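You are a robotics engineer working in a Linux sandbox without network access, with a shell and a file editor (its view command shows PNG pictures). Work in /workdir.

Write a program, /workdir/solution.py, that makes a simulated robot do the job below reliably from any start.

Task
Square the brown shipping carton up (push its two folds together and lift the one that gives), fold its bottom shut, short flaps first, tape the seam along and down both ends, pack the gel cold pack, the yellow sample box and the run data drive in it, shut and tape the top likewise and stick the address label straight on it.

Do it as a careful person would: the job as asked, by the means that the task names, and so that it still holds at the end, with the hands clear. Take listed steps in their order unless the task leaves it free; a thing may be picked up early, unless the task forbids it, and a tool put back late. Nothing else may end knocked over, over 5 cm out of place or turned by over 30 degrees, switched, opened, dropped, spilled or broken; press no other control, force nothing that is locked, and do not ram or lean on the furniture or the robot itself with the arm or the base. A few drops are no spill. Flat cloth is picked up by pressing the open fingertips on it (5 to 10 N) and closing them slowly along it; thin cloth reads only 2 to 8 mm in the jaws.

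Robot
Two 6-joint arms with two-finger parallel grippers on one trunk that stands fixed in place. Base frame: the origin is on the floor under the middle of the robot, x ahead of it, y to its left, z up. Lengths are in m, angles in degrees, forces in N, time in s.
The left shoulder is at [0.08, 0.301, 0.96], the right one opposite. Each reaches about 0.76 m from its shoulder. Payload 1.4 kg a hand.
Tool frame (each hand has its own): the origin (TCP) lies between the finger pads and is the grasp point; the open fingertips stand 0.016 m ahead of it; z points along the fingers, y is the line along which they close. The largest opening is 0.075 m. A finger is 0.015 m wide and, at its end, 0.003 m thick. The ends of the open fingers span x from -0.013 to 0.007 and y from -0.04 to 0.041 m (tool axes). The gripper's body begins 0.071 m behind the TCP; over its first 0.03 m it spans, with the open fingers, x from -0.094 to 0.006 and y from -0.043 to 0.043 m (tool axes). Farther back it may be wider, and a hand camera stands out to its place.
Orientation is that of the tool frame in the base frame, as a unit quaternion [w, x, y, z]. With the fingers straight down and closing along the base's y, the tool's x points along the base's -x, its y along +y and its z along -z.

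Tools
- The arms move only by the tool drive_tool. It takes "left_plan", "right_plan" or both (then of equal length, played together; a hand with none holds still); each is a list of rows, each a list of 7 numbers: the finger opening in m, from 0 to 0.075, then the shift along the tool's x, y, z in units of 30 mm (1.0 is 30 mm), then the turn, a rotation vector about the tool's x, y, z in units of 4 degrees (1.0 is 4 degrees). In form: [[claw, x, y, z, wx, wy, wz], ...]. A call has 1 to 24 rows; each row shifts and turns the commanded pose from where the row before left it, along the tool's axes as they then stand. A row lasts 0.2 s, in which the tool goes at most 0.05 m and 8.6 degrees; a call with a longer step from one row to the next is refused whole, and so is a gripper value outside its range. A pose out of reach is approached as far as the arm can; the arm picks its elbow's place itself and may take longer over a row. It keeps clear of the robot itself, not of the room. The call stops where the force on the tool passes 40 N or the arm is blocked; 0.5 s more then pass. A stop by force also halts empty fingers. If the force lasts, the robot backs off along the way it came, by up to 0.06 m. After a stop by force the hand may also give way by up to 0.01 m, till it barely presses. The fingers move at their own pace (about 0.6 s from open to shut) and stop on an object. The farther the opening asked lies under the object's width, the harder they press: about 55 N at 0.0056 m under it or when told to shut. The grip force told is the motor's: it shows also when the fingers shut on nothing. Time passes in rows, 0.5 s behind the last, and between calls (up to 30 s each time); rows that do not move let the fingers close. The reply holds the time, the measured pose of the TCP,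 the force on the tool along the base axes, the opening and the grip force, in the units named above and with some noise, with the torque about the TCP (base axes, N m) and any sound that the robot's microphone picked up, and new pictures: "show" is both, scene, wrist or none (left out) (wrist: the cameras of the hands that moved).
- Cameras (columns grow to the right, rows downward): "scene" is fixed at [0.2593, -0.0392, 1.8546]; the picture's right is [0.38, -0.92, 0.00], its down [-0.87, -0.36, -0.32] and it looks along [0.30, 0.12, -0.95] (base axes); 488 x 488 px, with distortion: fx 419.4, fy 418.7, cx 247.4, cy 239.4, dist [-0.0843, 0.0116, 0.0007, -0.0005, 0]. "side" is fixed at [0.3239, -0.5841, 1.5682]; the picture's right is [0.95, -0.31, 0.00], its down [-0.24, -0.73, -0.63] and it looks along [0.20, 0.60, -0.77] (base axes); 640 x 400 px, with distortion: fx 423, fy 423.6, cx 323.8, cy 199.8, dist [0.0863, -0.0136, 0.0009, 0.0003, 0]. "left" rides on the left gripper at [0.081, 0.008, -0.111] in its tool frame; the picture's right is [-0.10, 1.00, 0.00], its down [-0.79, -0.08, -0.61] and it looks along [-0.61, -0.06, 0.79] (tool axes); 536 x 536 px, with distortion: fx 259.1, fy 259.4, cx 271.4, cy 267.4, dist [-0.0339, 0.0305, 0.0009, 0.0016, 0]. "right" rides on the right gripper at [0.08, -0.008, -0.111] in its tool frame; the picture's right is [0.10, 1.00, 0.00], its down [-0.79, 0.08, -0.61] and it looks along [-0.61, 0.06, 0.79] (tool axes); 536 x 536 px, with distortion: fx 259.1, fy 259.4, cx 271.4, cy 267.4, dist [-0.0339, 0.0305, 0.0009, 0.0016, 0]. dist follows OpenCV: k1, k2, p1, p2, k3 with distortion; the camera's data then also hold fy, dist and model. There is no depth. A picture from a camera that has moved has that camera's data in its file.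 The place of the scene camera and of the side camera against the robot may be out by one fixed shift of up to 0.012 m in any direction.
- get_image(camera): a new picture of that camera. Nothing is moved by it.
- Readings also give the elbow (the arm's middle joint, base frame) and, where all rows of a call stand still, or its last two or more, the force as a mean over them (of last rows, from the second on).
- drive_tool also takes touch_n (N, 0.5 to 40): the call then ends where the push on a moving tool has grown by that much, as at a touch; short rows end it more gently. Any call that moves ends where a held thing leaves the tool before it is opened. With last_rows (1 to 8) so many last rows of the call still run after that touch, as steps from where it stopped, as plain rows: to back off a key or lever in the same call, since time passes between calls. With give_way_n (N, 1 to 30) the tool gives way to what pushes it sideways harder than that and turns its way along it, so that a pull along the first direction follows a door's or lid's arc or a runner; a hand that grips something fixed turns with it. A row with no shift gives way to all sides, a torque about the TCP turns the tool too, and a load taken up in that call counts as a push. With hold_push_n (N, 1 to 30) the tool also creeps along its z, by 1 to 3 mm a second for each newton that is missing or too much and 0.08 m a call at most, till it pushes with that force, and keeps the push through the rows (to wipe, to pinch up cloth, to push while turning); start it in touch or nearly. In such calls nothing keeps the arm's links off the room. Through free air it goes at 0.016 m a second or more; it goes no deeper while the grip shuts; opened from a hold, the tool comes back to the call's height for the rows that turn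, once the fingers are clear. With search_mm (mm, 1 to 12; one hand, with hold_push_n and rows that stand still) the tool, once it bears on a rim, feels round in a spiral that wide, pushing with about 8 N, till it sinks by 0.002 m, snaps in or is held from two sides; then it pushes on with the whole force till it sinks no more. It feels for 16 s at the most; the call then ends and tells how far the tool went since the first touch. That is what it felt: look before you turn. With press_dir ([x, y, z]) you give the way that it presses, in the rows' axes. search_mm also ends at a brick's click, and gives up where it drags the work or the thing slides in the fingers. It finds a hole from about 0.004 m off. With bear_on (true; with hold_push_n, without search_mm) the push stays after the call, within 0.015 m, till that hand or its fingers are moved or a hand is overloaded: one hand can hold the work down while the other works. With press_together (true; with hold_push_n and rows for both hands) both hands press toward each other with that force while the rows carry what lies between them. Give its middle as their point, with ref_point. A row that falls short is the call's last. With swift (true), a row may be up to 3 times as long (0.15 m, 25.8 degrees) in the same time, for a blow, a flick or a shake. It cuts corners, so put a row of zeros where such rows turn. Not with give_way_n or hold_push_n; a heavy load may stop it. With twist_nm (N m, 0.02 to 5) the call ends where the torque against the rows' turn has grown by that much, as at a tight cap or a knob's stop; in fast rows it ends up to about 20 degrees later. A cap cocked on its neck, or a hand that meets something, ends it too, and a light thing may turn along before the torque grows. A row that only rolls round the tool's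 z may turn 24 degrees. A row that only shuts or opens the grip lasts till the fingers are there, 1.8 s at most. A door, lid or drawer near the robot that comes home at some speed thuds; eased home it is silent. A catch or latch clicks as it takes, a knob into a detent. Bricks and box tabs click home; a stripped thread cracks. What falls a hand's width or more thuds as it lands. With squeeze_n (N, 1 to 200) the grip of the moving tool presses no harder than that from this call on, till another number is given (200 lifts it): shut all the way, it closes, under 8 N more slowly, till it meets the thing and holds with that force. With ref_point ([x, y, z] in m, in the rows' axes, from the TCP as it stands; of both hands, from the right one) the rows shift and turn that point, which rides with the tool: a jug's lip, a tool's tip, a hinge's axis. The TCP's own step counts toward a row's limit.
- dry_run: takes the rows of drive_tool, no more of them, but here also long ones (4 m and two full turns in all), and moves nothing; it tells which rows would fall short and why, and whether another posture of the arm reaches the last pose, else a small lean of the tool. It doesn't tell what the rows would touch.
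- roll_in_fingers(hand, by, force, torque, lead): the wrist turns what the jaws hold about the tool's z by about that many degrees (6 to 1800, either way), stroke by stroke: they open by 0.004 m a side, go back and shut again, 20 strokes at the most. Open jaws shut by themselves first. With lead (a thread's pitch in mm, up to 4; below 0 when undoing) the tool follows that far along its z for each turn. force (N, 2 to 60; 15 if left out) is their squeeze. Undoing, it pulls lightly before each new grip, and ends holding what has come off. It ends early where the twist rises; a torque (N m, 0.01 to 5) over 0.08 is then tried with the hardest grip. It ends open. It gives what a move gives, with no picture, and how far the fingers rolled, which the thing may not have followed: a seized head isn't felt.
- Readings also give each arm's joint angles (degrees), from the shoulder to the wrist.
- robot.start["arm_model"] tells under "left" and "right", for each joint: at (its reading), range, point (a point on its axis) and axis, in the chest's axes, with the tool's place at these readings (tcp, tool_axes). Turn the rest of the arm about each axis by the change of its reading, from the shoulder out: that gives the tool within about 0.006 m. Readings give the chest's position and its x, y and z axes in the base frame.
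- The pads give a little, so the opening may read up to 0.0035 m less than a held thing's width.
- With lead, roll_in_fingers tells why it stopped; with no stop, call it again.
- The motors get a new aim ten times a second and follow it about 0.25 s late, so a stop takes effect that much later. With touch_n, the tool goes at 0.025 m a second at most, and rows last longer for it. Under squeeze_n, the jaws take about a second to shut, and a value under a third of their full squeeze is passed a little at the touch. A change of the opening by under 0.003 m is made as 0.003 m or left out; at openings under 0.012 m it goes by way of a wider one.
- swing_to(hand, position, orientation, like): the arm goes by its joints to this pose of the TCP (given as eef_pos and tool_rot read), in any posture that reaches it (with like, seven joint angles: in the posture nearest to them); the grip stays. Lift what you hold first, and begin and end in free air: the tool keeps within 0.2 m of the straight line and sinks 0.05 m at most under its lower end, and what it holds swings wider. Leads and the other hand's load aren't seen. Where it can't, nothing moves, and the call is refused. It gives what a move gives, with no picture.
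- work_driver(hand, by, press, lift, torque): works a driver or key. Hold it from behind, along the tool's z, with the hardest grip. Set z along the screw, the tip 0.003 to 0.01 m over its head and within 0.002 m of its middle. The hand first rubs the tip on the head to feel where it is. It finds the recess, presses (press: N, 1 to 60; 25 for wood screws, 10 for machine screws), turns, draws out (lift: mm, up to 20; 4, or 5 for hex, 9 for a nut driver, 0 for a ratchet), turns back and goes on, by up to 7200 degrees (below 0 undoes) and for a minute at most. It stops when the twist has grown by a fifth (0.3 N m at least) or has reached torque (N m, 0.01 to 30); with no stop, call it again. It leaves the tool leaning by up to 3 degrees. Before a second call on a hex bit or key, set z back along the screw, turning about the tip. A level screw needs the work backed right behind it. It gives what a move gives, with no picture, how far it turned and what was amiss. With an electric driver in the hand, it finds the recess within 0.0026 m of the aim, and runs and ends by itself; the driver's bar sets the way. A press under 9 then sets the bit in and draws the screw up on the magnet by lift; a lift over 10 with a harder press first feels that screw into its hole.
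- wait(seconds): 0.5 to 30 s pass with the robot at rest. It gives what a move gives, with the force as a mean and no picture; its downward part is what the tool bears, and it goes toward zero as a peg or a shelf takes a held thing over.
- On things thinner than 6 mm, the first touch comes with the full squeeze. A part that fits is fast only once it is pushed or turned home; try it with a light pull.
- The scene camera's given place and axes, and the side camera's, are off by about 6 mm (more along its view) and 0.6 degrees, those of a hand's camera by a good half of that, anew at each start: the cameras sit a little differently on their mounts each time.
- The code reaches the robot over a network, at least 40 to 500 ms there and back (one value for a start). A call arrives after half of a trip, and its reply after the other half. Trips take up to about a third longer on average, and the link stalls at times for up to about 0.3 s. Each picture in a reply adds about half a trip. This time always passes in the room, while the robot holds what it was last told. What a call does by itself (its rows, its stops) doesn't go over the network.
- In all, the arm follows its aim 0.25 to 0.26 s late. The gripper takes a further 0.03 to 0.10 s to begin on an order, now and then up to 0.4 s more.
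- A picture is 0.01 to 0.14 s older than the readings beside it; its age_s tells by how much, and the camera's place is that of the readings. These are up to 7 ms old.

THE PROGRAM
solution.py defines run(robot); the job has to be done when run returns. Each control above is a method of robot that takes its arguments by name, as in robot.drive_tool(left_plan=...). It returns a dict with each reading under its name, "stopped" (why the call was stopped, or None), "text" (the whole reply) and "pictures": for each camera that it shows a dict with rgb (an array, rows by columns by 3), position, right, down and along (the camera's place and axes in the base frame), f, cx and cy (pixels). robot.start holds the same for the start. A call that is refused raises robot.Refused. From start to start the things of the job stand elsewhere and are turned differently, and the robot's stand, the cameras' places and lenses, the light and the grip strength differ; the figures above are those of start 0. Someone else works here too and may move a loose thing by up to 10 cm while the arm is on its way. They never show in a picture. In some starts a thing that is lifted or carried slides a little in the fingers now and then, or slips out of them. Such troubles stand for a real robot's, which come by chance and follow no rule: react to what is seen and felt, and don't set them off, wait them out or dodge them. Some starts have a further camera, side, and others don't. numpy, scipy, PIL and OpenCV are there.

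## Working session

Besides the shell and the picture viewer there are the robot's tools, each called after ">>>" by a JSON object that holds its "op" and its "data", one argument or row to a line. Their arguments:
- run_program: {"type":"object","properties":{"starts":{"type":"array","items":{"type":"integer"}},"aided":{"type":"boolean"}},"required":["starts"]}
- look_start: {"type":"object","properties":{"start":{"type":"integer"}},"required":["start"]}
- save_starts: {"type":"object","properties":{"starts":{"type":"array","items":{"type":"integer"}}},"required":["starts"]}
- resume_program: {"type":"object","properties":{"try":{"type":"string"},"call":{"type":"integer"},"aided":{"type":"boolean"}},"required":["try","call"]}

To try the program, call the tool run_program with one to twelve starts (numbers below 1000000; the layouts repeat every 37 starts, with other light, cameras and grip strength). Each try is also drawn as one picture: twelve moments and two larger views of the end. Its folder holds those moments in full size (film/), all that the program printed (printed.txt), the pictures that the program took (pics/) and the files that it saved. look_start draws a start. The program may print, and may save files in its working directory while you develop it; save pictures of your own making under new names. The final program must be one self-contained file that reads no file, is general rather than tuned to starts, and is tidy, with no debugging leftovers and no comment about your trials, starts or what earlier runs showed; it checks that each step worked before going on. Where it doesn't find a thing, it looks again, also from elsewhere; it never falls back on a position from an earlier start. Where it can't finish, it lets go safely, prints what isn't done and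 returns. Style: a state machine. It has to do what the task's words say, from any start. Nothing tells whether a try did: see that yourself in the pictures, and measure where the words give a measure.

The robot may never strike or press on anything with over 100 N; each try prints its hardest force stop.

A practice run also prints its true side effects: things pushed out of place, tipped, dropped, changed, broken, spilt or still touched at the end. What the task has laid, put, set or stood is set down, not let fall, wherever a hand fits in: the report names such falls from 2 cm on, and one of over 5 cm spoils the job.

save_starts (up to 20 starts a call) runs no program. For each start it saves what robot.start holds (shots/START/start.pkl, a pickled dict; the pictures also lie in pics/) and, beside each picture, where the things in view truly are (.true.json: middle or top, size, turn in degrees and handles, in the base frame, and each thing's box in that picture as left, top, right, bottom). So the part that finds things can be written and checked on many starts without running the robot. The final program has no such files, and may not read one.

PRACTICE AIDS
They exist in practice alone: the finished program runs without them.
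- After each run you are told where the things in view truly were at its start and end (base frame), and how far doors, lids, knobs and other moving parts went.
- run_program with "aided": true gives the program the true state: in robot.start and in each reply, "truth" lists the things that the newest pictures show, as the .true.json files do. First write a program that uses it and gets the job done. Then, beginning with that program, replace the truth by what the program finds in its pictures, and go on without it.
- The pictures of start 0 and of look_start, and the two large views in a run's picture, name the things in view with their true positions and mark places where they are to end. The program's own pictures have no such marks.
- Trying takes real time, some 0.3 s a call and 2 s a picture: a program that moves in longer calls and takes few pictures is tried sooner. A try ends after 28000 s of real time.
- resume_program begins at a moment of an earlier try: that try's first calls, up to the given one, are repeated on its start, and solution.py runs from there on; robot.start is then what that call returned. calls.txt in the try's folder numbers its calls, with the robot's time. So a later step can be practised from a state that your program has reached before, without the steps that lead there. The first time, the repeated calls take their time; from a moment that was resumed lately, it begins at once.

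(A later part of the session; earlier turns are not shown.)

>>> {"op": "run_program", "data": {
  "starts": [280,281,283,284,285,286,287,288,289,290,291,292]
}}

```text
start 280: the program ran to its end; ended at 1145 s after 855 calls; force stops 0; side effects: none; picture: runs/117_start280/film.png
truly, at the start (base frame, m): brown shipping carton middle [0.544, 0.142, 0.742], turned -126.0 degrees; gel cold pack middle [0.622, 0.538, 0.757], turned 111.0 degrees; brown shipping carton inside top [0.508, 0.168, 0.828], turned -126.0 degrees; yellow sample box middle [0.533, 0.515, 0.765], turned 108.0 degrees; run data drive middle [0.444, 0.492, 0.754], turned 104.0 degrees; address label middle [0.407, -0.39, 0.821], turned -101.0 degrees; brown shipping carton right bottom flap middle [0.351, 0.029, 0.745], turned to -0.0 degrees (shut 90.0, open 0.0); brown shipping carton back bottom flap middle [0.368, 0.059, 0.752], turned to 0.0 degrees (shut 90.0, open 0.0); brown shipping carton right wall middle [0.423, -0.024, 0.745], turned to 2.0 degrees (shut 90.0, open 0.0); brown shipping carton back wall middle [0.444, 0.004, 0.752], turned to 178.0 degrees (shut 90.0, open 0.0); brown shipping carton back top flap middle [0.52, -0.051, 0.752], turned to 0.0 degrees (shut 90.0, open 0.0); brown shipping carton front bottom flap middle [0.468, 0.197, 0.742], turned to 0.0 degrees (shut 90.0, open 0.0); brown shipping carton left bottom flap middle [0.492, 0.223, 0.749], turned to 0.0 degrees (shut 90.0, open 0.0); blue tape gun middle [0.48, -0.247, 0.774], turned -1.0 degrees; brown shipping carton left wall middle [0.565, 0.17, 0.749], turned to 2.0 degrees (shut 90.0, open 0.0); brown shipping carton front top flap middle [0.62, 0.086, 0.742], turned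 to 0.0 degrees (shut 90.0, open 0.0)
truly, at the end (base frame, m): brown shipping carton middle [0.511, 0.091, 0.792], turned -67.0 degrees; address label middle [0.392, 0.041, 0.845], turned 24.0 degrees; label feeder middle [0.432, -0.397, 0.782], turned -100.0 degrees; packing tool board middle [0.476, -0.327, 0.742], turned -101.0 degrees; outgoing goods board middle [0.533, 0.515, 0.742], turned 105.0 degrees
truly, parts that move: brown shipping carton right bottom flap turns from 90 (shut) to 0 (open) degrees: -0 at the start, -0 to 153.6 on the way, 89.7 at the end; brown shipping carton back bottom flap turns from 90 (shut) to 0 (open) degrees: 0 at the start, -7.3 to 90.3 on the way, 90 at the end; brown shipping carton right wall turns from 90 (shut) to 0 (open) degrees: 2 at the start, 2 to 135 on the way, 88.1 at the end; brown shipping carton back wall turns from 90 (shut) to 0 (open) degrees: 178 at the start, 45 to 178 on the way, 91.9 at the end; brown shipping carton back top flap turns from 90 (shut) to 0 (open) degrees: 0 at the start, 0 to 90.3 on the way, 90.2 at the end; brown shipping carton front bottom flap turns from 90 (shut) to 0 (open) degrees: 0 at the start, -0.5 to 90.3 on the way, 90 at the end; brown shipping carton left bottom flap turns from 90 (shut) to 0 (open) degrees: 0 at the start, 0 to 155.4 on the way, 89.7 at the end; brown shipping carton left wall turns from 90 (shut) to 0 (open) degrees: 2 at the start, 2 to 135 on the way, 88.1 at the end
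The carton is packed, taped and labelled.

start 281: the program ran to its end; ended at 214 s after 107 calls; force stops 0; side effects: none; picture: runs/117_start281/film.png
truly, at the start (base frame, m): brown shipping carton middle [0.367, 0.218, 0.742], turned -91.0 degrees; gel cold pack middle [0.412, 0.656, 0.757], turned 142.0 degrees; brown shipping carton inside top [0.323, 0.219, 0.828], turned -91.0 degrees; yellow sample box middle [0.348, 0.59, 0.765], turned 139.0 degrees; run data drive middle [0.284, 0.524, 0.754], turned 135.0 degrees; address label middle [0.4, -0.3, 0.821], turned -85.0 degrees; brown shipping carton back bottom flap middle [0.272, 0.049, 0.752], turned to 0.0 degrees (shut 90.0, open 0.0); brown shipping carton back wall middle [0.366, 0.048, 0.752], turned to 178.0 degrees (shut 90.0, open 0.0); brown shipping carton left bottom flap middle [0.278, 0.254, 0.749], turned to 0.0 degrees (shut 90.0, open 0.0); brown shipping carton left wall middle [0.368, 0.253, 0.749], turned to 2.0 degrees (shut 90.0, open 0.0); brown shipping carton back top flap middle [0.459, 0.047, 0.752], turned to 0.0 degrees (shut 90.0, open 0.0); outgoing goods board middle [0.348, 0.59, 0.742], turned 136.0 degrees; brown shipping carton front bottom flap middle [0.273, 0.219, 0.742], turned to 0.0 degrees (shut 90.0, open 0.0); brown shipping carton left top flap middle [0.458, 0.253, 0.749], turned to 0.0 degrees (shut 90.0, open 0.0); blue tape gun middle [0.43, -0.142, 0.774], turned 15.0 degrees; brown shipping carton front top flap middle [0.461, 0.217, 0.742], turned to 0.0 degrees (shut 90.0, open 0.0)
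truly, at the end (base frame, m): brown shipping carton middle [0.411, 0.092, 0.742], turned -82.0 degrees; gel cold pack middle [0.412, 0.656, 0.757], turned 142.0 degrees; yellow sample box middle [0.348, 0.59, 0.765], turned 139.0 degrees; run data drive middle [0.284, 0.524, 0.754], turned 135.0 degrees; address label middle [0.4, -0.3, 0.821], turned -85.0 degrees; outgoing goods board middle [0.348, 0.59, 0.742], turned 136.0 degrees; label feeder middle [0.426, -0.297, 0.782], turned -85.0 degrees; brown shipping carton left bottom flap middle [0.312, 0.154, 0.815], turned to 0.0 degrees (shut 90.0, open 0.0)
truly, parts that move: brown shipping carton back bottom flap turns from 90 (shut) to 0 (open) degrees: 0 at the start, 0 to 0 on the way, 0 at the end; brown shipping carton back wall turns from 90 (shut) to 0 (open) degrees: 178 at the start, 52.6 to 178 on the way, 124.3 at the end; brown shipping carton left bottom flap turns from 90 (shut) to 0 (open) degrees: 0 at the start, 0 to 0 on the way, 0 at the end; brown shipping carton left wall turns from 90 (shut) to 0 (open) degrees: 2 at the start, 2 to 127.4 on the way, 55.7 at the end; brown shipping carton back top flap turns from 90 (shut) to 0 (open) degrees: 0 at the start, 0 to 0 on the way, -0 at the end; brown shipping carton front bottom flap turns from 90 (shut) to 0 (open) degrees: 0 at the start, 0 to 0 on the way, 0 at the end; brown shipping carton left top flap turns from 90 (shut) to 0 (open) degrees: 0 at the start, 0 to 0 on the way, 0 at the end; brown shipping carton front top flap turns from 90 (shut) to 0 (open) degrees: 0 at the start, 0 to 0.3 on the way, 0.3 at the end
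Stopped because the arms can't reach to square the carton. Not done: square the carton up, shut and tape its bottom, pack the gel cold pack, pack the yellow sample box, pack the run data drive, shut and tape its top, stick the label on.

start 283: the program ran to its end; ended at 1437 s after 900 calls; force stops 0; side effects: none; picture: runs/117_start283/film.png
truly, at the start (base frame, m): brown shipping carton middle [0.45, 0.076, 0.742], turned -114.0 degrees; gel cold pack middle [0.513, 0.383, 0.757], turned 53.0 degrees; brown shipping carton inside top [0.409, 0.094, 0.828], turned -114.0 degrees; yellow sample box middle [0.446, 0.447, 0.765], turned 49.0 degrees; run data drive middle [0.38, 0.511, 0.754], turned 45.0 degrees; address label middle [0.348, -0.469, 0.821], turned -95.0 degrees; brown shipping carton back bottom flap middle [0.296, -0.042, 0.752], turned to 0.0 degrees (shut 90.0, open 0.0); brown shipping carton right bottom flap middle [0.286, -0.076, 0.745], turned to -0.0 degrees (shut 90.0, open 0.0); brown shipping carton back wall middle [0.382, -0.08, 0.752], turned to 178.0 degrees (shut 90.0, open 0.0); brown shipping carton front bottom flap middle [0.364, 0.113, 0.742], turned to 0.0 degrees (shut 90.0, open 0.0); brown shipping carton left bottom flap middle [0.382, 0.144, 0.749], turned to 0.0 degrees (shut 90.0, open 0.0); brown shipping carton back top flap middle [0.468, -0.118, 0.752], turned to 0.0 degrees (shut 90.0, open 0.0); outgoing goods board middle [0.446, 0.447, 0.742], turned 46.0 degrees; brown shipping carton left wall middle [0.464, 0.108, 0.749], turned to 2.0 degrees (shut 90.0, open 0.0); brown shipping carton front top flap middle [0.536, 0.038, 0.742], turned to 0.0 degrees (shut 90.0, open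 0.0); blue tape gun middle [0.405, -0.319, 0.774], turned 5.0 degrees
truly, at the end (base frame, m): brown shipping carton middle [0.515, 0.048, 0.792], turned -49.0 degrees; address label middle [0.414, -0.038, 0.845], turned 41.0 degrees; label feeder middle [0.378, -0.474, 0.782], turned -96.0 degrees; packing tool board middle [0.41, -0.4, 0.742], turned -95.0 degrees; outgoing goods board middle [0.446, 0.447, 0.742], turned 46.0 degrees; blue tape gun middle [0.404, -0.321, 0.774], turned 5.0 degrees
truly, parts that move: brown shipping carton back bottom flap turns from 90 (shut) to 0 (open) degrees: 0 at the start, -8.5 to 90.3 on the way, 90 at the end; brown shipping carton right bottom flap turns from 90 (shut) to 0 (open) degrees: -0 at the start, -0 to 153.1 on the way, 89.7 at the end; brown shipping carton back wall turns from 90 (shut) to 0 (open) degrees: 178 at the start, 45 to 178 on the way, 92.3 at the end; brown shipping carton front bottom flap turns from 90 (shut) to 0 (open) degrees: 0 at the start, 0 to 90.3 on the way, 90 at the end; brown shipping carton left bottom flap turns from 90 (shut) to 0 (open) degrees: 0 at the start, 0 to 158.6 on the way, 89.7 at the end; brown shipping carton back top flap turns from 90 (shut) to 0 (open) degrees: 0 at the start, -3.2 to 90.3 on the way, 90.2 at the end; brown shipping carton left wall turns from 90 (shut) to 0 (open) degrees: 2 at the start, 2 to 135 on the way, 87.7 at the end; brown shipping carton front top flap turns from 90 (shut) to 0 (open) degrees: 0 at the start, -0.5 to 90.3 on the way, 90.2 at the end
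The carton is packed, taped and labelled.

start 284: the program ran to its end; ended at 1093 s after 756 calls; force stops 0; side effects: none; picture: runs/117_start284/film.png
truly, at the start (base frame, m): brown shipping carton middle [0.516, 0.068, 0.742], turned -84.0 degrees; gel cold pack middle [0.4, 0.388, 0.757], turned -106.0 degrees; brown shipping carton inside top [0.471, 0.064, 0.829], turned -84.0 degrees; yellow sample box middle [0.485, 0.352, 0.765], turned -110.0 degrees; run data drive middle [0.57, 0.317, 0.754], turned -113.0 degrees; address label middle [0.474, -0.506, 0.821], turned -90.0 degrees; brown shipping carton back bottom flap middle [0.439, -0.11, 0.752], turned to 0.0 degrees (shut 90.0, open 0.0); brown shipping carton right bottom flap middle [0.447, -0.145, 0.745], turned to -0.0 degrees (shut 90.0, open 0.0); outgoing goods board middle [0.485, 0.352, 0.742], turned -113.0 degrees; brown shipping carton left bottom flap middle [0.423, 0.094, 0.749], turned to 0.0 degrees (shut 90.0, open 0.0); brown shipping carton front bottom flap middle [0.422, 0.059, 0.742], turned to -0.0 degrees (shut 90.0, open 0.0); brown shipping carton back wall middle [0.533, -0.101, 0.752], turned to 178.0 degrees (shut 90.0, open 0.0); brown shipping carton left wall middle [0.512, 0.103, 0.749], turned to 2.0 degrees (shut 90.0, open 0.0); brown shipping carton left top flap middle [0.602, 0.112, 0.749], turned to 0.0 degrees (shut 90.0, open 0.0); brown shipping carton back top flap middle [0.626, -0.091, 0.752], turned to 0.0 degrees (shut 90.0, open 0.0); brown shipping carton right top flap middle [0.626, -0.127, 0.745], turned to -0.0 degrees (shut 90.0, open 0.0)
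truly, at the end (base frame, m): brown shipping carton middle [0.526, 0.05, 0.792], turned -52.0 degrees; address label middle [0.413, -0.042, 0.845], turned 39.0 degrees; label feeder middle [0.499, -0.508, 0.782], turned -89.0 degrees; outgoing goods board middle [0.485, 0.352, 0.742], turned -113.0 degrees; packing tool board middle [0.529, -0.431, 0.742], turned -90.0 degrees
truly, parts that move: brown shipping carton back bottom flap turns from 90 (shut) to 0 (open) degrees: 0 at the start, -8.2 to 90.3 on the way, 90 at the end; brown shipping carton right bottom flap turns from 90 (shut) to 0 (open) degrees: -0 at the start, -0 to 160 on the way, 89.7 at the end; brown shipping carton left bottom flap turns from 90 (shut) to 0 (open) degrees: 0 at the start, 0 to 150.1 on the way, 89.7 at the end; brown shipping carton front bottom flap turns from 90 (shut) to 0 (open) degrees: -0 at the start, -0 to 90.3 on the way, 90 at the end; brown shipping carton back wall turns from 90 (shut) to 0 (open) degrees: 178 at the start, 45 to 178 on the way, 91.9 at the end; brown shipping carton left wall turns from 90 (shut) to 0 (open) degrees: 2 at the start, 2 to 135 on the way, 88.1 at the end; brown shipping carton left top flap turns from 90 (shut) to 0 (open) degrees: 0 at the start, 0 to 150.6 on the way, 89.9 at the end; brown shipping carton back top flap turns from 90 (shut) to 0 (open) degrees: 0 at the start, 0 to 90.3 on the way, 90.2 at the end
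The carton is packed, taped and labelled.

start 285: the program ran to its end; ended at 1048 s after 743 calls; force stops 0; side effects: none; picture: runs/117_start285/film.png
truly, at the start (base frame, m): brown shipping carton middle [0.532, 0.107, 0.742], turned -95.0 degrees; gel cold pack middle [0.554, 0.478, 0.757], turned 112.0 degrees; brown shipping carton inside top [0.488, 0.11, 0.828], turned -95.0 degrees; yellow sample box middle [0.466, 0.453, 0.765], turned 109.0 degrees; run data drive middle [0.377, 0.428, 0.754], turned 105.0 degrees; address label middle [0.469, -0.439, 0.821], turned -89.0 degrees; brown shipping carton back bottom flap middle [0.424, -0.055, 0.752], turned to 0.0 degrees (shut 90.0, open 0.0); brown shipping carton right bottom flap middle [0.425, -0.09, 0.745], turned to -0.0 degrees (shut 90.0, open 0.0); brown shipping carton front bottom flap middle [0.439, 0.115, 0.742], turned to 0.0 degrees (shut 90.0, open 0.0); brown shipping carton back wall middle [0.518, -0.063, 0.752], turned to 178.0 degrees (shut 90.0, open 0.0); brown shipping carton left bottom flap middle [0.446, 0.149, 0.749], turned to 0.0 degrees (shut 90.0, open 0.0); brown shipping carton right wall middle [0.515, -0.098, 0.745], turned to 2.0 degrees (shut 90.0, open 0.0); outgoing goods board middle [0.466, 0.453, 0.742], turned 106.0 degrees; brown shipping carton left wall middle [0.535, 0.142, 0.749], turned to 2.0 degrees (shut 90.0, open 0.0); brown shipping carton back top flap middle [0.611, -0.071, 0.752], turned to 0.0 degrees (shut 90.0, open 0.0); blue tape gun middle [0.511, -0.285, 0.774], turned 11.0 degrees
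truly, at the end (base frame, m): brown shipping carton middle [0.479, 0.103, 0.792], turned -47.0 degrees; address label middle [0.38, 0.015, 0.845], turned 42.0 degrees; label feeder middle [0.495, -0.441, 0.782], turned -89.0 degrees; outgoing goods board middle [0.466, 0.453, 0.742], turned 106.0 degrees
truly, parts that move: brown shipping carton back bottom flap turns from 90 (shut) to 0 (open) degrees: 0 at the start, -7.7 to 90.3 on the way, 90 at the end; brown shipping carton right bottom flap turns from 90 (shut) to 0 (open) degrees: -0 at the start, -0 to 156.9 on the way, 89.7 at the end; brown shipping carton front bottom flap turns from 90 (shut) to 0 (open) degrees: 0 at the start, 0 to 90.3 on the way, 90 at the end; brown shipping carton back wall turns from 90 (shut) to 0 (open) degrees: 178 at the start, 45 to 178 on the way, 91.5 at the end; brown shipping carton left bottom flap turns from 90 (shut) to 0 (open) degrees: 0 at the start, 0 to 151.9 on the way, 89.8 at the end; brown shipping carton right wall turns from 90 (shut) to 0 (open) degrees: 2 at the start, 2 to 135 on the way, 88.5 at the end; brown shipping carton left wall turns from 90 (shut) to 0 (open) degrees: 2 at the start, 2 to 135 on the way, 88.5 at the end; brown shipping carton back top flap turns from 90 (shut) to 0 (open) degrees: 0 at the start, 0 to 90.3 on the way, 90.2 at the end
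The carton is packed, taped and labelled.

start 286: the program ran to its end; ended at 1227 s after 782 calls; force stops 0; side effects: none; picture: runs/117_start286/film.png
truly, at the start (base frame, m): brown shipping carton middle [0.485, 0.092, 0.742], turned -91.0 degrees; gel cold pack middle [0.572, 0.549, 0.757], turned -174.0 degrees; brown shipping carton inside top [0.44, 0.094, 0.828], turned -91.0 degrees; yellow sample box middle [0.57, 0.457, 0.765], turned -178.0 degrees; run data drive middle [0.569, 0.365, 0.754], turned 178.0 degrees; address label middle [0.398, -0.422, 0.821], turned -94.0 degrees; brown shipping carton back bottom flap middle [0.387, -0.075, 0.752], turned to 0.0 degrees (shut 90.0, open 0.0); brown shipping carton right bottom flap middle [0.39, -0.11, 0.745], turned to -0.0 degrees (shut 90.0, open 0.0); brown shipping carton front bottom flap middle [0.391, 0.095, 0.742], turned to 0.0 degrees (shut 90.0, open 0.0); brown shipping carton back wall middle [0.481, -0.077, 0.752], turned to 178.0 degrees (shut 90.0, open 0.0); brown shipping carton left bottom flap middle [0.396, 0.13, 0.749], turned to 0.0 degrees (shut 90.0, open 0.0); brown shipping carton left wall middle [0.486, 0.128, 0.749], turned to 2.0 degrees (shut 90.0, open 0.0); blue tape gun middle [0.454, -0.272, 0.774], turned 6.0 degrees; brown shipping carton back top flap middle [0.575, -0.08, 0.752], turned to 0.0 degrees (shut 90.0, open 0.0); brown shipping carton front top flap middle [0.579, 0.09, 0.742], turned to 0.0 degrees (shut 90.0, open 0.0); brown shipping carton left top flap middle [0.576, 0.125, 0.749], turned to 0.0 degrees (shut 90.0, open 0.0)
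truly, at the end (base frame, m): brown shipping carton middle [0.496, 0.103, 0.792], turned -45.0 degrees; address label middle [0.404, 0.008, 0.845], turned 43.0 degrees; label feeder middle [0.422, -0.417, 0.782], turned -99.0 degrees; packing tool board middle [0.459, -0.352, 0.742], turned -94.0 degrees
truly, parts that move: brown shipping carton back bottom flap turns from 90 (shut) to 0 (open) degrees: 0 at the start, -8.4 to 90.3 on the way, 90 at the end; brown shipping carton right bottom flap turns from 90 (shut) to 0 (open) degrees: -0 at the start, -0 to 154.9 on the way, 89.7 at the end; brown shipping carton front bottom flap turns from 90 (shut) to 0 (open) degrees: 0 at the start, 0 to 90.3 on the way, 90 at the end; brown shipping carton back wall turns from 90 (shut) to 0 (open) degrees: 178 at the start, 45 to 178 on the way, 92.3 at the end; brown shipping carton left bottom flap turns from 90 (shut) to 0 (open) degrees: 0 at the start, 0 to 156.5 on the way, 89.7 at the end; brown shipping carton left wall turns from 90 (shut) to 0 (open) degrees: 2 at the start, 2 to 135 on the way, 87.7 at the end; brown shipping carton back top flap turns from 90 (shut) to 0 (open) degrees: 0 at the start, -0.3 to 90.3 on the way, 90.2 at the end; brown shipping carton front top flap turns from 90 (shut) to 0 (open) degrees: 0 at the start, 0 to 90.3 on the way, 90.2 at the end
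The carton is packed, taped and labelled.

start 287: the program ran to its end; ended at 780 s after 475 calls; force stops 0; side effects: none; picture: runs/117_start287/film.png
truly, at the start (base frame, m): brown shipping carton middle [0.4, 0.091, 0.742], turned -69.0 degrees; gel cold pack middle [0.369, 0.46, 0.757], turned -107.0 degrees; brown shipping carton inside top [0.359, 0.075, 0.828], turned -69.0 degrees; yellow sample box middle [0.453, 0.422, 0.765], turned -111.0 degrees; run data drive middle [0.537, 0.385, 0.754], turned -115.0 degrees; address label middle [0.386, -0.455, 0.821], turned -80.0 degrees; brown shipping carton front bottom flap middle [0.313, 0.057, 0.742], turned to 0.0 degrees (shut 90.0, open 0.0); brown shipping carton left bottom flap middle [0.304, 0.092, 0.749], turned to 0.0 degrees (shut 90.0, open 0.0); brown shipping carton back bottom flap middle [0.374, -0.101, 0.752], turned to 0.0 degrees (shut 90.0, open 0.0); brown shipping carton right bottom flap middle [0.391, -0.132, 0.745], turned to -0.0 degrees (shut 90.0, open 0.0); brown shipping carton left wall middle [0.388, 0.124, 0.749], turned to 2.0 degrees (shut 90.0, open 0.0); brown shipping carton back wall middle [0.462, -0.067, 0.752], turned to 178.0 degrees (shut 90.0, open 0.0); brown shipping carton front top flap middle [0.488, 0.125, 0.742], turned to 0.0 degrees (shut 90.0, open 0.0); brown shipping carton left top flap middle [0.472, 0.157, 0.749], turned to 0.0 degrees (shut 90.0, open 0.0); outgoing goods board middle [0.453, 0.422, 0.742], turned -114.0 degrees; brown shipping carton back top flap middle [0.549, -0.033, 0.752], turned to 0.0 degrees (shut 90.0, open 0.0)
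truly, at the end (base frame, m): brown shipping carton middle [0.464, 0.056, 0.792], turned -67.0 degrees; gel cold pack middle [0.423, 0.028, 0.759], turned 112.0 degrees; yellow sample box middle [0.389, 0.483, 0.773], turned -109.0 degrees; run data drive middle [0.538, 0.385, 0.754], turned -114.0 degrees; address label middle [0.386, -0.455, 0.821], turned -80.0 degrees; label feeder middle [0.412, -0.451, 0.782], turned -80.0 degrees; outgoing goods board middle [0.454, 0.422, 0.742], turned -114.0 degrees; packing tool board middle [0.428, -0.372, 0.742], turned -80.0 degrees; blue tape gun middle [0.409, -0.296, 0.774], turned 19.0 degrees; brown shipping carton left top flap middle [0.338, 0.131, 0.882], turned to 0.0 degrees (shut 90.0, open 0.0)
truly, parts that move: brown shipping carton front bottom flap turns from 90 (shut) to 0 (open) degrees: 0 at the start, 0 to 90.3 on the way, 90.2 at the end; brown shipping carton left bottom flap turns from 90 (shut) to 0 (open) degrees: 0 at the start, 0 to 161.9 on the way, 89.9 at the end; brown shipping carton back bottom flap turns from 90 (shut) to 0 (open) degrees: 0 at the start, -7.5 to 90.3 on the way, 90.2 at the end; brown shipping carton right bottom flap turns from 90 (shut) to 0 (open) degrees: -0 at the start, -0 to 159 on the way, 89.9 at the end; brown shipping carton left wall turns from 90 (shut) to 0 (open) degrees: 2 at the start, 2 to 135 on the way, 87.7 at the end; brown shipping carton back wall turns from 90 (shut) to 0 (open) degrees: 178 at the start, 45 to 178 on the way, 92.3 at the end; brown shipping carton front top flap turns from 90 (shut) to 0 (open) degrees: 0 at the start, -0.1 to 6.4 on the way, 1.2 at the end; brown shipping carton left top flap turns from 90 (shut) to 0 (open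) degrees: 0 at the start, 0 to 0 on the way, 0 at the end
Stopped because the yellow sample box wasn't found again. Not done: pack the yellow sample box, pack the run data drive, shut and tape its top, stick the label on.

start 288: the program ran to its end; ended at 1123 s after 753 calls; force stops 0; side effects: none; picture: runs/117_start288/film.png
truly, at the start (base frame, m): brown shipping carton middle [0.449, -0.02, 0.742], turned -104.0 degrees; gel cold pack middle [0.456, 0.405, 0.757], turned -174.0 degrees; brown shipping carton inside top [0.406, -0.009, 0.828], turned -104.0 degrees; yellow sample box middle [0.454, 0.313, 0.765], turned -178.0 degrees; run data drive middle [0.453, 0.221, 0.754], turned 178.0 degrees; address label middle [0.335, -0.543, 0.821], turned -92.0 degrees; brown shipping carton back bottom flap middle [0.316, -0.161, 0.752], turned to 0.0 degrees (shut 90.0, open 0.0); brown shipping carton back wall middle [0.407, -0.184, 0.752], turned to 178.0 degrees (shut 90.0, open 0.0); brown shipping carton front bottom flap middle [0.358, 0.003, 0.742], turned to 0.0 degrees (shut 90.0, open 0.0); brown shipping carton left bottom flap middle [0.371, 0.036, 0.749], turned to 0.0 degrees (shut 90.0, open 0.0); brown shipping carton back top flap middle [0.498, -0.207, 0.752], turned to 0.0 degrees (shut 90.0, open 0.0); brown shipping carton left wall middle [0.458, 0.014, 0.749], turned to 2.0 degrees (shut 90.0, open 0.0); brown shipping carton front top flap middle [0.54, -0.043, 0.742], turned to 0.0 degrees (shut 90.0, open 0.0); blue tape gun middle [0.384, -0.39, 0.774], turned 8.0 degrees; brown shipping carton left top flap middle [0.545, -0.008, 0.749], turned to 0.0 degrees (shut 90.0, open 0.0); outgoing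 goods board middle [0.454, 0.313, 0.742], turned 179.0 degrees
truly, at the end (base frame, m): brown shipping carton middle [0.517, 0.059, 0.792], turned -40.0 degrees; address label middle [0.44, -0.039, 0.845], turned 50.0 degrees; label feeder middle [0.364, -0.555, 0.782], turned -90.0 degrees; packing tool board middle [0.393, -0.478, 0.742], turned -91.0 degrees; blue tape gun middle [0.389, -0.398, 0.774], turned 7.0 degrees; outgoing goods board middle [0.454, 0.313, 0.742], turned 179.0 degrees
truly, parts that move: brown shipping carton back bottom flap turns from 90 (shut) to 0 (open) degrees: 0 at the start, -22.9 to 90.3 on the way, 90 at the end; brown shipping carton back wall turns from 90 (shut) to 0 (open) degrees: 178 at the start, 45.9 to 178 on the way, 92.1 at the end; brown shipping carton front bottom flap turns from 90 (shut) to 0 (open) degrees: 0 at the start, -10.7 to 90.3 on the way, 90 at the end; brown shipping carton left bottom flap turns from 90 (shut) to 0 (open) degrees: 0 at the start, 0 to 163.9 on the way, 89.7 at the end; brown shipping carton back top flap turns from 90 (shut) to 0 (open) degrees: 0 at the start, 0 to 90.3 on the way, 90.2 at the end; brown shipping carton left wall turns from 90 (shut) to 0 (open) degrees: 2 at the start, 2 to 134.1 on the way, 87.9 at the end; brown shipping carton front top flap turns from 90 (shut) to 0 (open) degrees: 0 at the start, -0.4 to 90.3 on the way, 90.2 at the end; brown shipping carton left top flap turns from 90 (shut) to 0 (open) degrees: 0 at the start, 0 to 157.6 on the way, 90.7 at the end
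The carton is packed, taped and labelled.

start 289: the program ran to its end; ended at 1124 s after 767 calls; force stops 0; side effects: none; picture: runs/117_start289/film.png
truly, at the start (base frame, m): brown shipping carton middle [0.444, 0.11, 0.742], turned -94.0 degrees; gel cold pack middle [0.444, 0.357, 0.757], turned 18.0 degrees; brown shipping carton inside top [0.399, 0.113, 0.828], turned -94.0 degrees; yellow sample box middle [0.426, 0.448, 0.765], turned 14.0 degrees; run data drive middle [0.409, 0.538, 0.754], turned 10.0 degrees; address label middle [0.361, -0.408, 0.821], turned -94.0 degrees; brown shipping carton back bottom flap middle [0.338, -0.053, 0.752], turned to 0.0 degrees (shut 90.0, open 0.0); brown shipping carton right bottom flap middle [0.34, -0.088, 0.745], turned to -0.0 degrees (shut 90.0, open 0.0); brown shipping carton back wall middle [0.432, -0.059, 0.752], turned to 178.0 degrees (shut 90.0, open 0.0); brown shipping carton front bottom flap middle [0.35, 0.116, 0.742], turned to 0.0 degrees (shut 90.0, open 0.0); brown shipping carton left bottom flap middle [0.356, 0.151, 0.749], turned to 0.0 degrees (shut 90.0, open 0.0); brown shipping carton left wall middle [0.446, 0.145, 0.749], turned to 2.0 degrees (shut 90.0, open 0.0); brown shipping carton back top flap middle [0.526, -0.066, 0.752], turned to 0.0 degrees (shut 90.0, open 0.0); blue tape gun middle [0.416, -0.257, 0.774], turned 6.0 degrees; outgoing goods board middle [0.426, 0.448, 0.742], turned 11.0 degrees; brown shipping carton front top flap middle [0.537, 0.104, 0.742], turned to 0.0 degrees (shut 90.0, open 0.0)
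truly, at the end (base frame, m): brown shipping carton middle [0.504, 0.052, 0.792], turned -49.0 degrees; address label middle [0.412, -0.034, 0.845], turned 39.0 degrees; label feeder middle [0.39, -0.41, 0.782], turned -96.0 degrees; outgoing goods board middle [0.426, 0.448, 0.742], turned 11.0 degrees; packing tool board middle [0.422, -0.338, 0.742], turned -94.0 degrees; blue tape gun middle [0.414, -0.257, 0.774], turned 6.0 degrees
truly, parts that move: brown shipping carton back bottom flap turns from 90 (shut) to 0 (open) degrees: 0 at the start, -8.1 to 90.3 on the way, 90 at the end; brown shipping carton right bottom flap turns from 90 (shut) to 0 (open) degrees: -0 at the start, -0 to 161.1 on the way, 89.7 at the end; brown shipping carton back wall turns from 90 (shut) to 0 (open) degrees: 178 at the start, 45 to 178 on the way, 92.3 at the end; brown shipping carton front bottom flap turns from 90 (shut) to 0 (open) degrees: 0 at the start, 0 to 90.3 on the way, 90 at the end; brown shipping carton left bottom flap turns from 90 (shut) to 0 (open) degrees: 0 at the start, 0 to 154.4 on the way, 89.7 at the end; brown shipping carton left wall turns from 90 (shut) to 0 (open) degrees: 2 at the start, 2 to 135 on the way, 87.7 at the end; brown shipping carton back top flap turns from 90 (shut) to 0 (open) degrees: 0 at the start, 0 to 90.3 on the way, 90.2 at the end; brown shipping carton front top flap turns from 90 (shut) to 0 (open) degrees: 0 at the start, 0 to 90 on the way, 89.9 at the end
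The carton is packed, taped and labelled.

start 290: the program ran to its end; ended at 1032 s after 775 calls; force stops 0; side effects: none; picture: runs/117_start290/film.png
truly, at the start (base frame, m): brown shipping carton middle [0.441, 0.119, 0.742], turned -84.0 degrees; gel cold pack middle [0.541, 0.524, 0.757], turned 164.0 degrees; brown shipping carton inside top [0.396, 0.114, 0.828], turned -84.0 degrees; yellow sample box middle [0.506, 0.439, 0.765], turned 161.0 degrees; run data drive middle [0.471, 0.354, 0.754], turned 157.0 degrees; address label middle [0.366, -0.416, 0.821], turned -91.0 degrees; brown shipping carton left bottom flap middle [0.348, 0.144, 0.749], turned to 0.0 degrees (shut 90.0, open 0.0); brown shipping carton left wall middle [0.437, 0.154, 0.749], turned to 2.0 degrees (shut 90.0, open 0.0); brown shipping carton back bottom flap middle [0.366, -0.06, 0.752], turned to 0.0 degrees (shut 90.0, open 0.0); brown shipping carton front bottom flap middle [0.347, 0.109, 0.742], turned to 0.0 degrees (shut 90.0, open 0.0); brown shipping carton right bottom flap middle [0.373, -0.095, 0.745], turned to -0.0 degrees (shut 90.0, open 0.0); brown shipping carton left top flap middle [0.526, 0.163, 0.749], turned to 0.0 degrees (shut 90.0, open 0.0); brown shipping carton back wall middle [0.459, -0.05, 0.752], turned to 178.0 degrees (shut 90.0, open 0.0); brown shipping carton front top flap middle [0.534, 0.129, 0.742], turned to 0.0 degrees (shut 90.0, open 0.0); outgoing goods board middle [0.506, 0.439, 0.742], turned 158.0 degrees; blue tape gun middle [0.413, -0.262, 0.774], turned 9.0 degrees
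truly, at the end (base frame, m): brown shipping carton middle [0.536, 0.05, 0.792], turned -52.0 degrees; address label middle [0.427, -0.034, 0.845], turned 38.0 degrees; label feeder middle [0.393, -0.418, 0.782], turned -91.0 degrees; packing tool board middle [0.423, -0.342, 0.742], turned -91.0 degrees; outgoing goods board middle [0.506, 0.439, 0.742], turned 158.0 degrees; blue tape gun middle [0.409, -0.259, 0.774], turned 10.0 degrees
truly, parts that move: brown shipping carton left bottom flap turns from 90 (shut) to 0 (open) degrees: 0 at the start, 0 to 152.3 on the way, 89.7 at the end; brown shipping carton left wall turns from 90 (shut) to 0 (open) degrees: 2 at the start, 2 to 126.4 on the way, 88.3 at the end; brown shipping carton back bottom flap turns from 90 (shut) to 0 (open) degrees: 0 at the start, -8.2 to 90.3 on the way, 90 at the end; brown shipping carton front bottom flap turns from 90 (shut) to 0 (open) degrees: 0 at the start, 0 to 90.3 on the way, 90 at the end; brown shipping carton right bottom flap turns from 90 (shut) to 0 (open) degrees: -0 at the start, -0 to 160.6 on the way, 89.7 at the end; brown shipping carton left top flap turns from 90 (shut) to 0 (open) degrees: 0 at the start, 0 to 160.3 on the way, 90.4 at the end; brown shipping carton back wall turns from 90 (shut) to 0 (open) degrees: 178 at the start, 45 to 178 on the way, 91.7 at the end; brown shipping carton front top flap turns from 90 (shut) to 0 (open) degrees: 0 at the start, -0.6 to 89.9 on the way, 89.8 at the end
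The carton is packed, taped and labelled.

start 291: the program ran to its end; ended at 1316 s after 764 calls; force stops 1, the hardest at 40 N; side effects: none; picture: runs/117_start291/film.png
truly, at the start (base frame, m): brown shipping carton middle [0.423, 0.151, 0.742], turned -87.0 degrees; gel cold pack middle [0.347, 0.422, 0.757], turned -63.0 degrees; brown shipping carton inside top [0.379, 0.148, 0.828], turned -87.0 degrees; yellow sample box middle [0.433, 0.454, 0.765], turned -67.0 degrees; run data drive middle [0.519, 0.486, 0.754], turned -70.0 degrees; address label middle [0.284, -0.37, 0.821], turned -97.0 degrees; brown shipping carton back bottom flap middle [0.339, -0.024, 0.752], turned to 0.0 degrees (shut 90.0, open 0.0); brown shipping carton right bottom flap middle [0.345, -0.059, 0.745], turned to -0.0 degrees (shut 90.0, open 0.0); outgoing goods board middle [0.433, 0.454, 0.742], turned -70.0 degrees; brown shipping carton front bottom flap middle [0.329, 0.146, 0.742], turned to 0.0 degrees (shut 90.0, open 0.0); brown shipping carton back wall middle [0.433, -0.019, 0.752], turned to 178.0 degrees (shut 90.0, open 0.0); brown shipping carton left bottom flap middle [0.331, 0.181, 0.749], turned to 0.0 degrees (shut 90.0, open 0.0); brown shipping carton left wall middle [0.421, 0.186, 0.749], turned to 2.0 degrees (shut 90.0, open 0.0); blue tape gun middle [0.346, -0.223, 0.774], turned 3.0 degrees; brown shipping carton back top flap middle [0.526, -0.013, 0.752], turned to 0.0 degrees (shut 90.0, open 0.0); brown shipping carton right top flap middle [0.525, -0.049, 0.745], turned to -0.0 degrees (shut 90.0, open 0.0)
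truly, at the end (base frame, m): brown shipping carton middle [0.436, 0.067, 0.792], turned -29.0 degrees; address label middle [0.377, -0.048, 0.845], turned -120.0 degrees; label feeder middle [0.309, -0.373, 0.782], turned -98.0 degrees; outgoing goods board middle [0.433, 0.454, 0.742], turned -70.0 degrees; packing tool board middle [0.348, -0.303, 0.742], turned -97.0 degrees; blue tape gun middle [0.342, -0.237, 0.774], turned -4.0 degrees
truly, parts that move: brown shipping carton back bottom flap turns from 90 (shut) to 0 (open) degrees: 0 at the start, -8.5 to 90.3 on the way, 90 at the end; brown shipping carton right bottom flap turns from 90 (shut) to 0 (open) degrees: -0 at the start, -0 to 158.3 on the way, 89.7 at the end; brown shipping carton front bottom flap turns from 90 (shut) to 0 (open) degrees: 0 at the start, 0 to 90.3 on the way, 90 at the end; brown shipping carton back wall turns from 90 (shut) to 0 (open) degrees: 178 at the start, 45 to 178 on the way, 92.3 at the end; brown shipping carton left bottom flap turns from 90 (shut) to 0 (open) degrees: 0 at the start, 0 to 156.5 on the way, 89.7 at the end; brown shipping carton left wall turns from 90 (shut) to 0 (open) degrees: 2 at the start, 2 to 126.8 on the way, 87.7 at the end; brown shipping carton back top flap turns from 90 (shut) to 0 (open) degrees: 0 at the start, -0.2 to 90.3 on the way, 90.2 at the end; brown shipping carton right top flap turns from 90 (shut) to 0 (open) degrees: -0 at the start, -0 to 159.5 on the way, 95.5 at the end
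The carton is packed, taped and labelled.

start 292: the program ran to its end; ended at 1232 s after 769 calls; force stops 0; side effects: none; picture: runs/117_start292/film.png
truly, at the start (base frame, m): brown shipping carton middle [0.433, 0.112, 0.742], turned -99.0 degrees; gel cold pack middle [0.355, 0.402, 0.757], turned -26.0 degrees; brown shipping carton inside top [0.389, 0.119, 0.828], turned -99.0 degrees; yellow sample box middle [0.404, 0.479, 0.765], turned -29.0 degrees; run data drive middle [0.453, 0.557, 0.754], turned -33.0 degrees; address label middle [0.318, -0.442, 0.821], turned -89.0 degrees; brown shipping carton back bottom flap middle [0.314, -0.041, 0.752], turned to 0.0 degrees (shut 90.0, open 0.0); brown shipping carton back wall middle [0.407, -0.056, 0.752], turned to 178.0 degrees (shut 90.0, open 0.0); outgoing goods board middle [0.404, 0.479, 0.742], turned -32.0 degrees; brown shipping carton front bottom flap middle [0.34, 0.127, 0.742], turned to 0.0 degrees (shut 90.0, open 0.0); brown shipping carton left bottom flap middle [0.35, 0.161, 0.749], turned to 0.0 degrees (shut 90.0, open 0.0); brown shipping carton left wall middle [0.438, 0.147, 0.749], turned to 2.0 degrees (shut 90.0, open 0.0); brown shipping carton back top flap middle [0.5, -0.07, 0.752], turned to 0.0 degrees (shut 90.0, open 0.0); blue tape gun middle [0.36, -0.287, 0.774], turned 11.0 degrees; brown shipping carton front top flap middle [0.526, 0.098, 0.742], turned to 0.0 degrees (shut 90.0, open 0.0); brown shipping carton left top flap middle [0.527, 0.133, 0.749], turned to 0.0 degrees (shut 90.0, open 0.0)
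truly, at the end (base frame, m): brown shipping carton middle [0.516, 0.011, 0.792], turned -64.0 degrees; address label middle [0.403, -0.047, 0.845], turned 25.0 degrees; label feeder middle [0.344, -0.441, 0.782], turned -89.0 degrees; outgoing goods board middle [0.404, 0.479, 0.742], turned -32.0 degrees; packing tool board middle [0.372, -0.366, 0.742], turned -89.0 degrees; blue tape gun middle [0.363, -0.286, 0.774], turned 11.0 degrees
truly, parts that move: brown shipping carton back bottom flap turns from 90 (shut) to 0 (open) degrees: 0 at the start, -8.6 to 90.3 on the way, 90 at the end; brown shipping carton back wall turns from 90 (shut) to 0 (open) degrees: 178 at the start, 45 to 178 on the way, 92.2 at the end; brown shipping carton front bottom flap turns from 90 (shut) to 0 (open) degrees: 0 at the start, 0 to 90.3 on the way, 90 at the end; brown shipping carton left bottom flap turns from 90 (shut) to 0 (open) degrees: 0 at the start, 0 to 155.9 on the way, 89.7 at the end; brown shipping carton left wall turns from 90 (shut) to 0 (open) degrees: 2 at the start, 2 to 135 on the way, 87.8 at the end; brown shipping carton back top flap turns from 90 (shut) to 0 (open) degrees: 0 at the start, 0 to 90.3 on the way, 90.1 at the end; brown shipping carton front top flap turns from 90 (shut) to 0 (open) degrees: 0 at the start, -0.1 to 90.3 on the way, 90.1 at the end; brown shipping carton left top flap turns from 90 (shut) to 0 (open) degrees: 0 at the start, 0 to 148.2 on the way, 89.9 at the end
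The carton is packed, taped and labelled.
```

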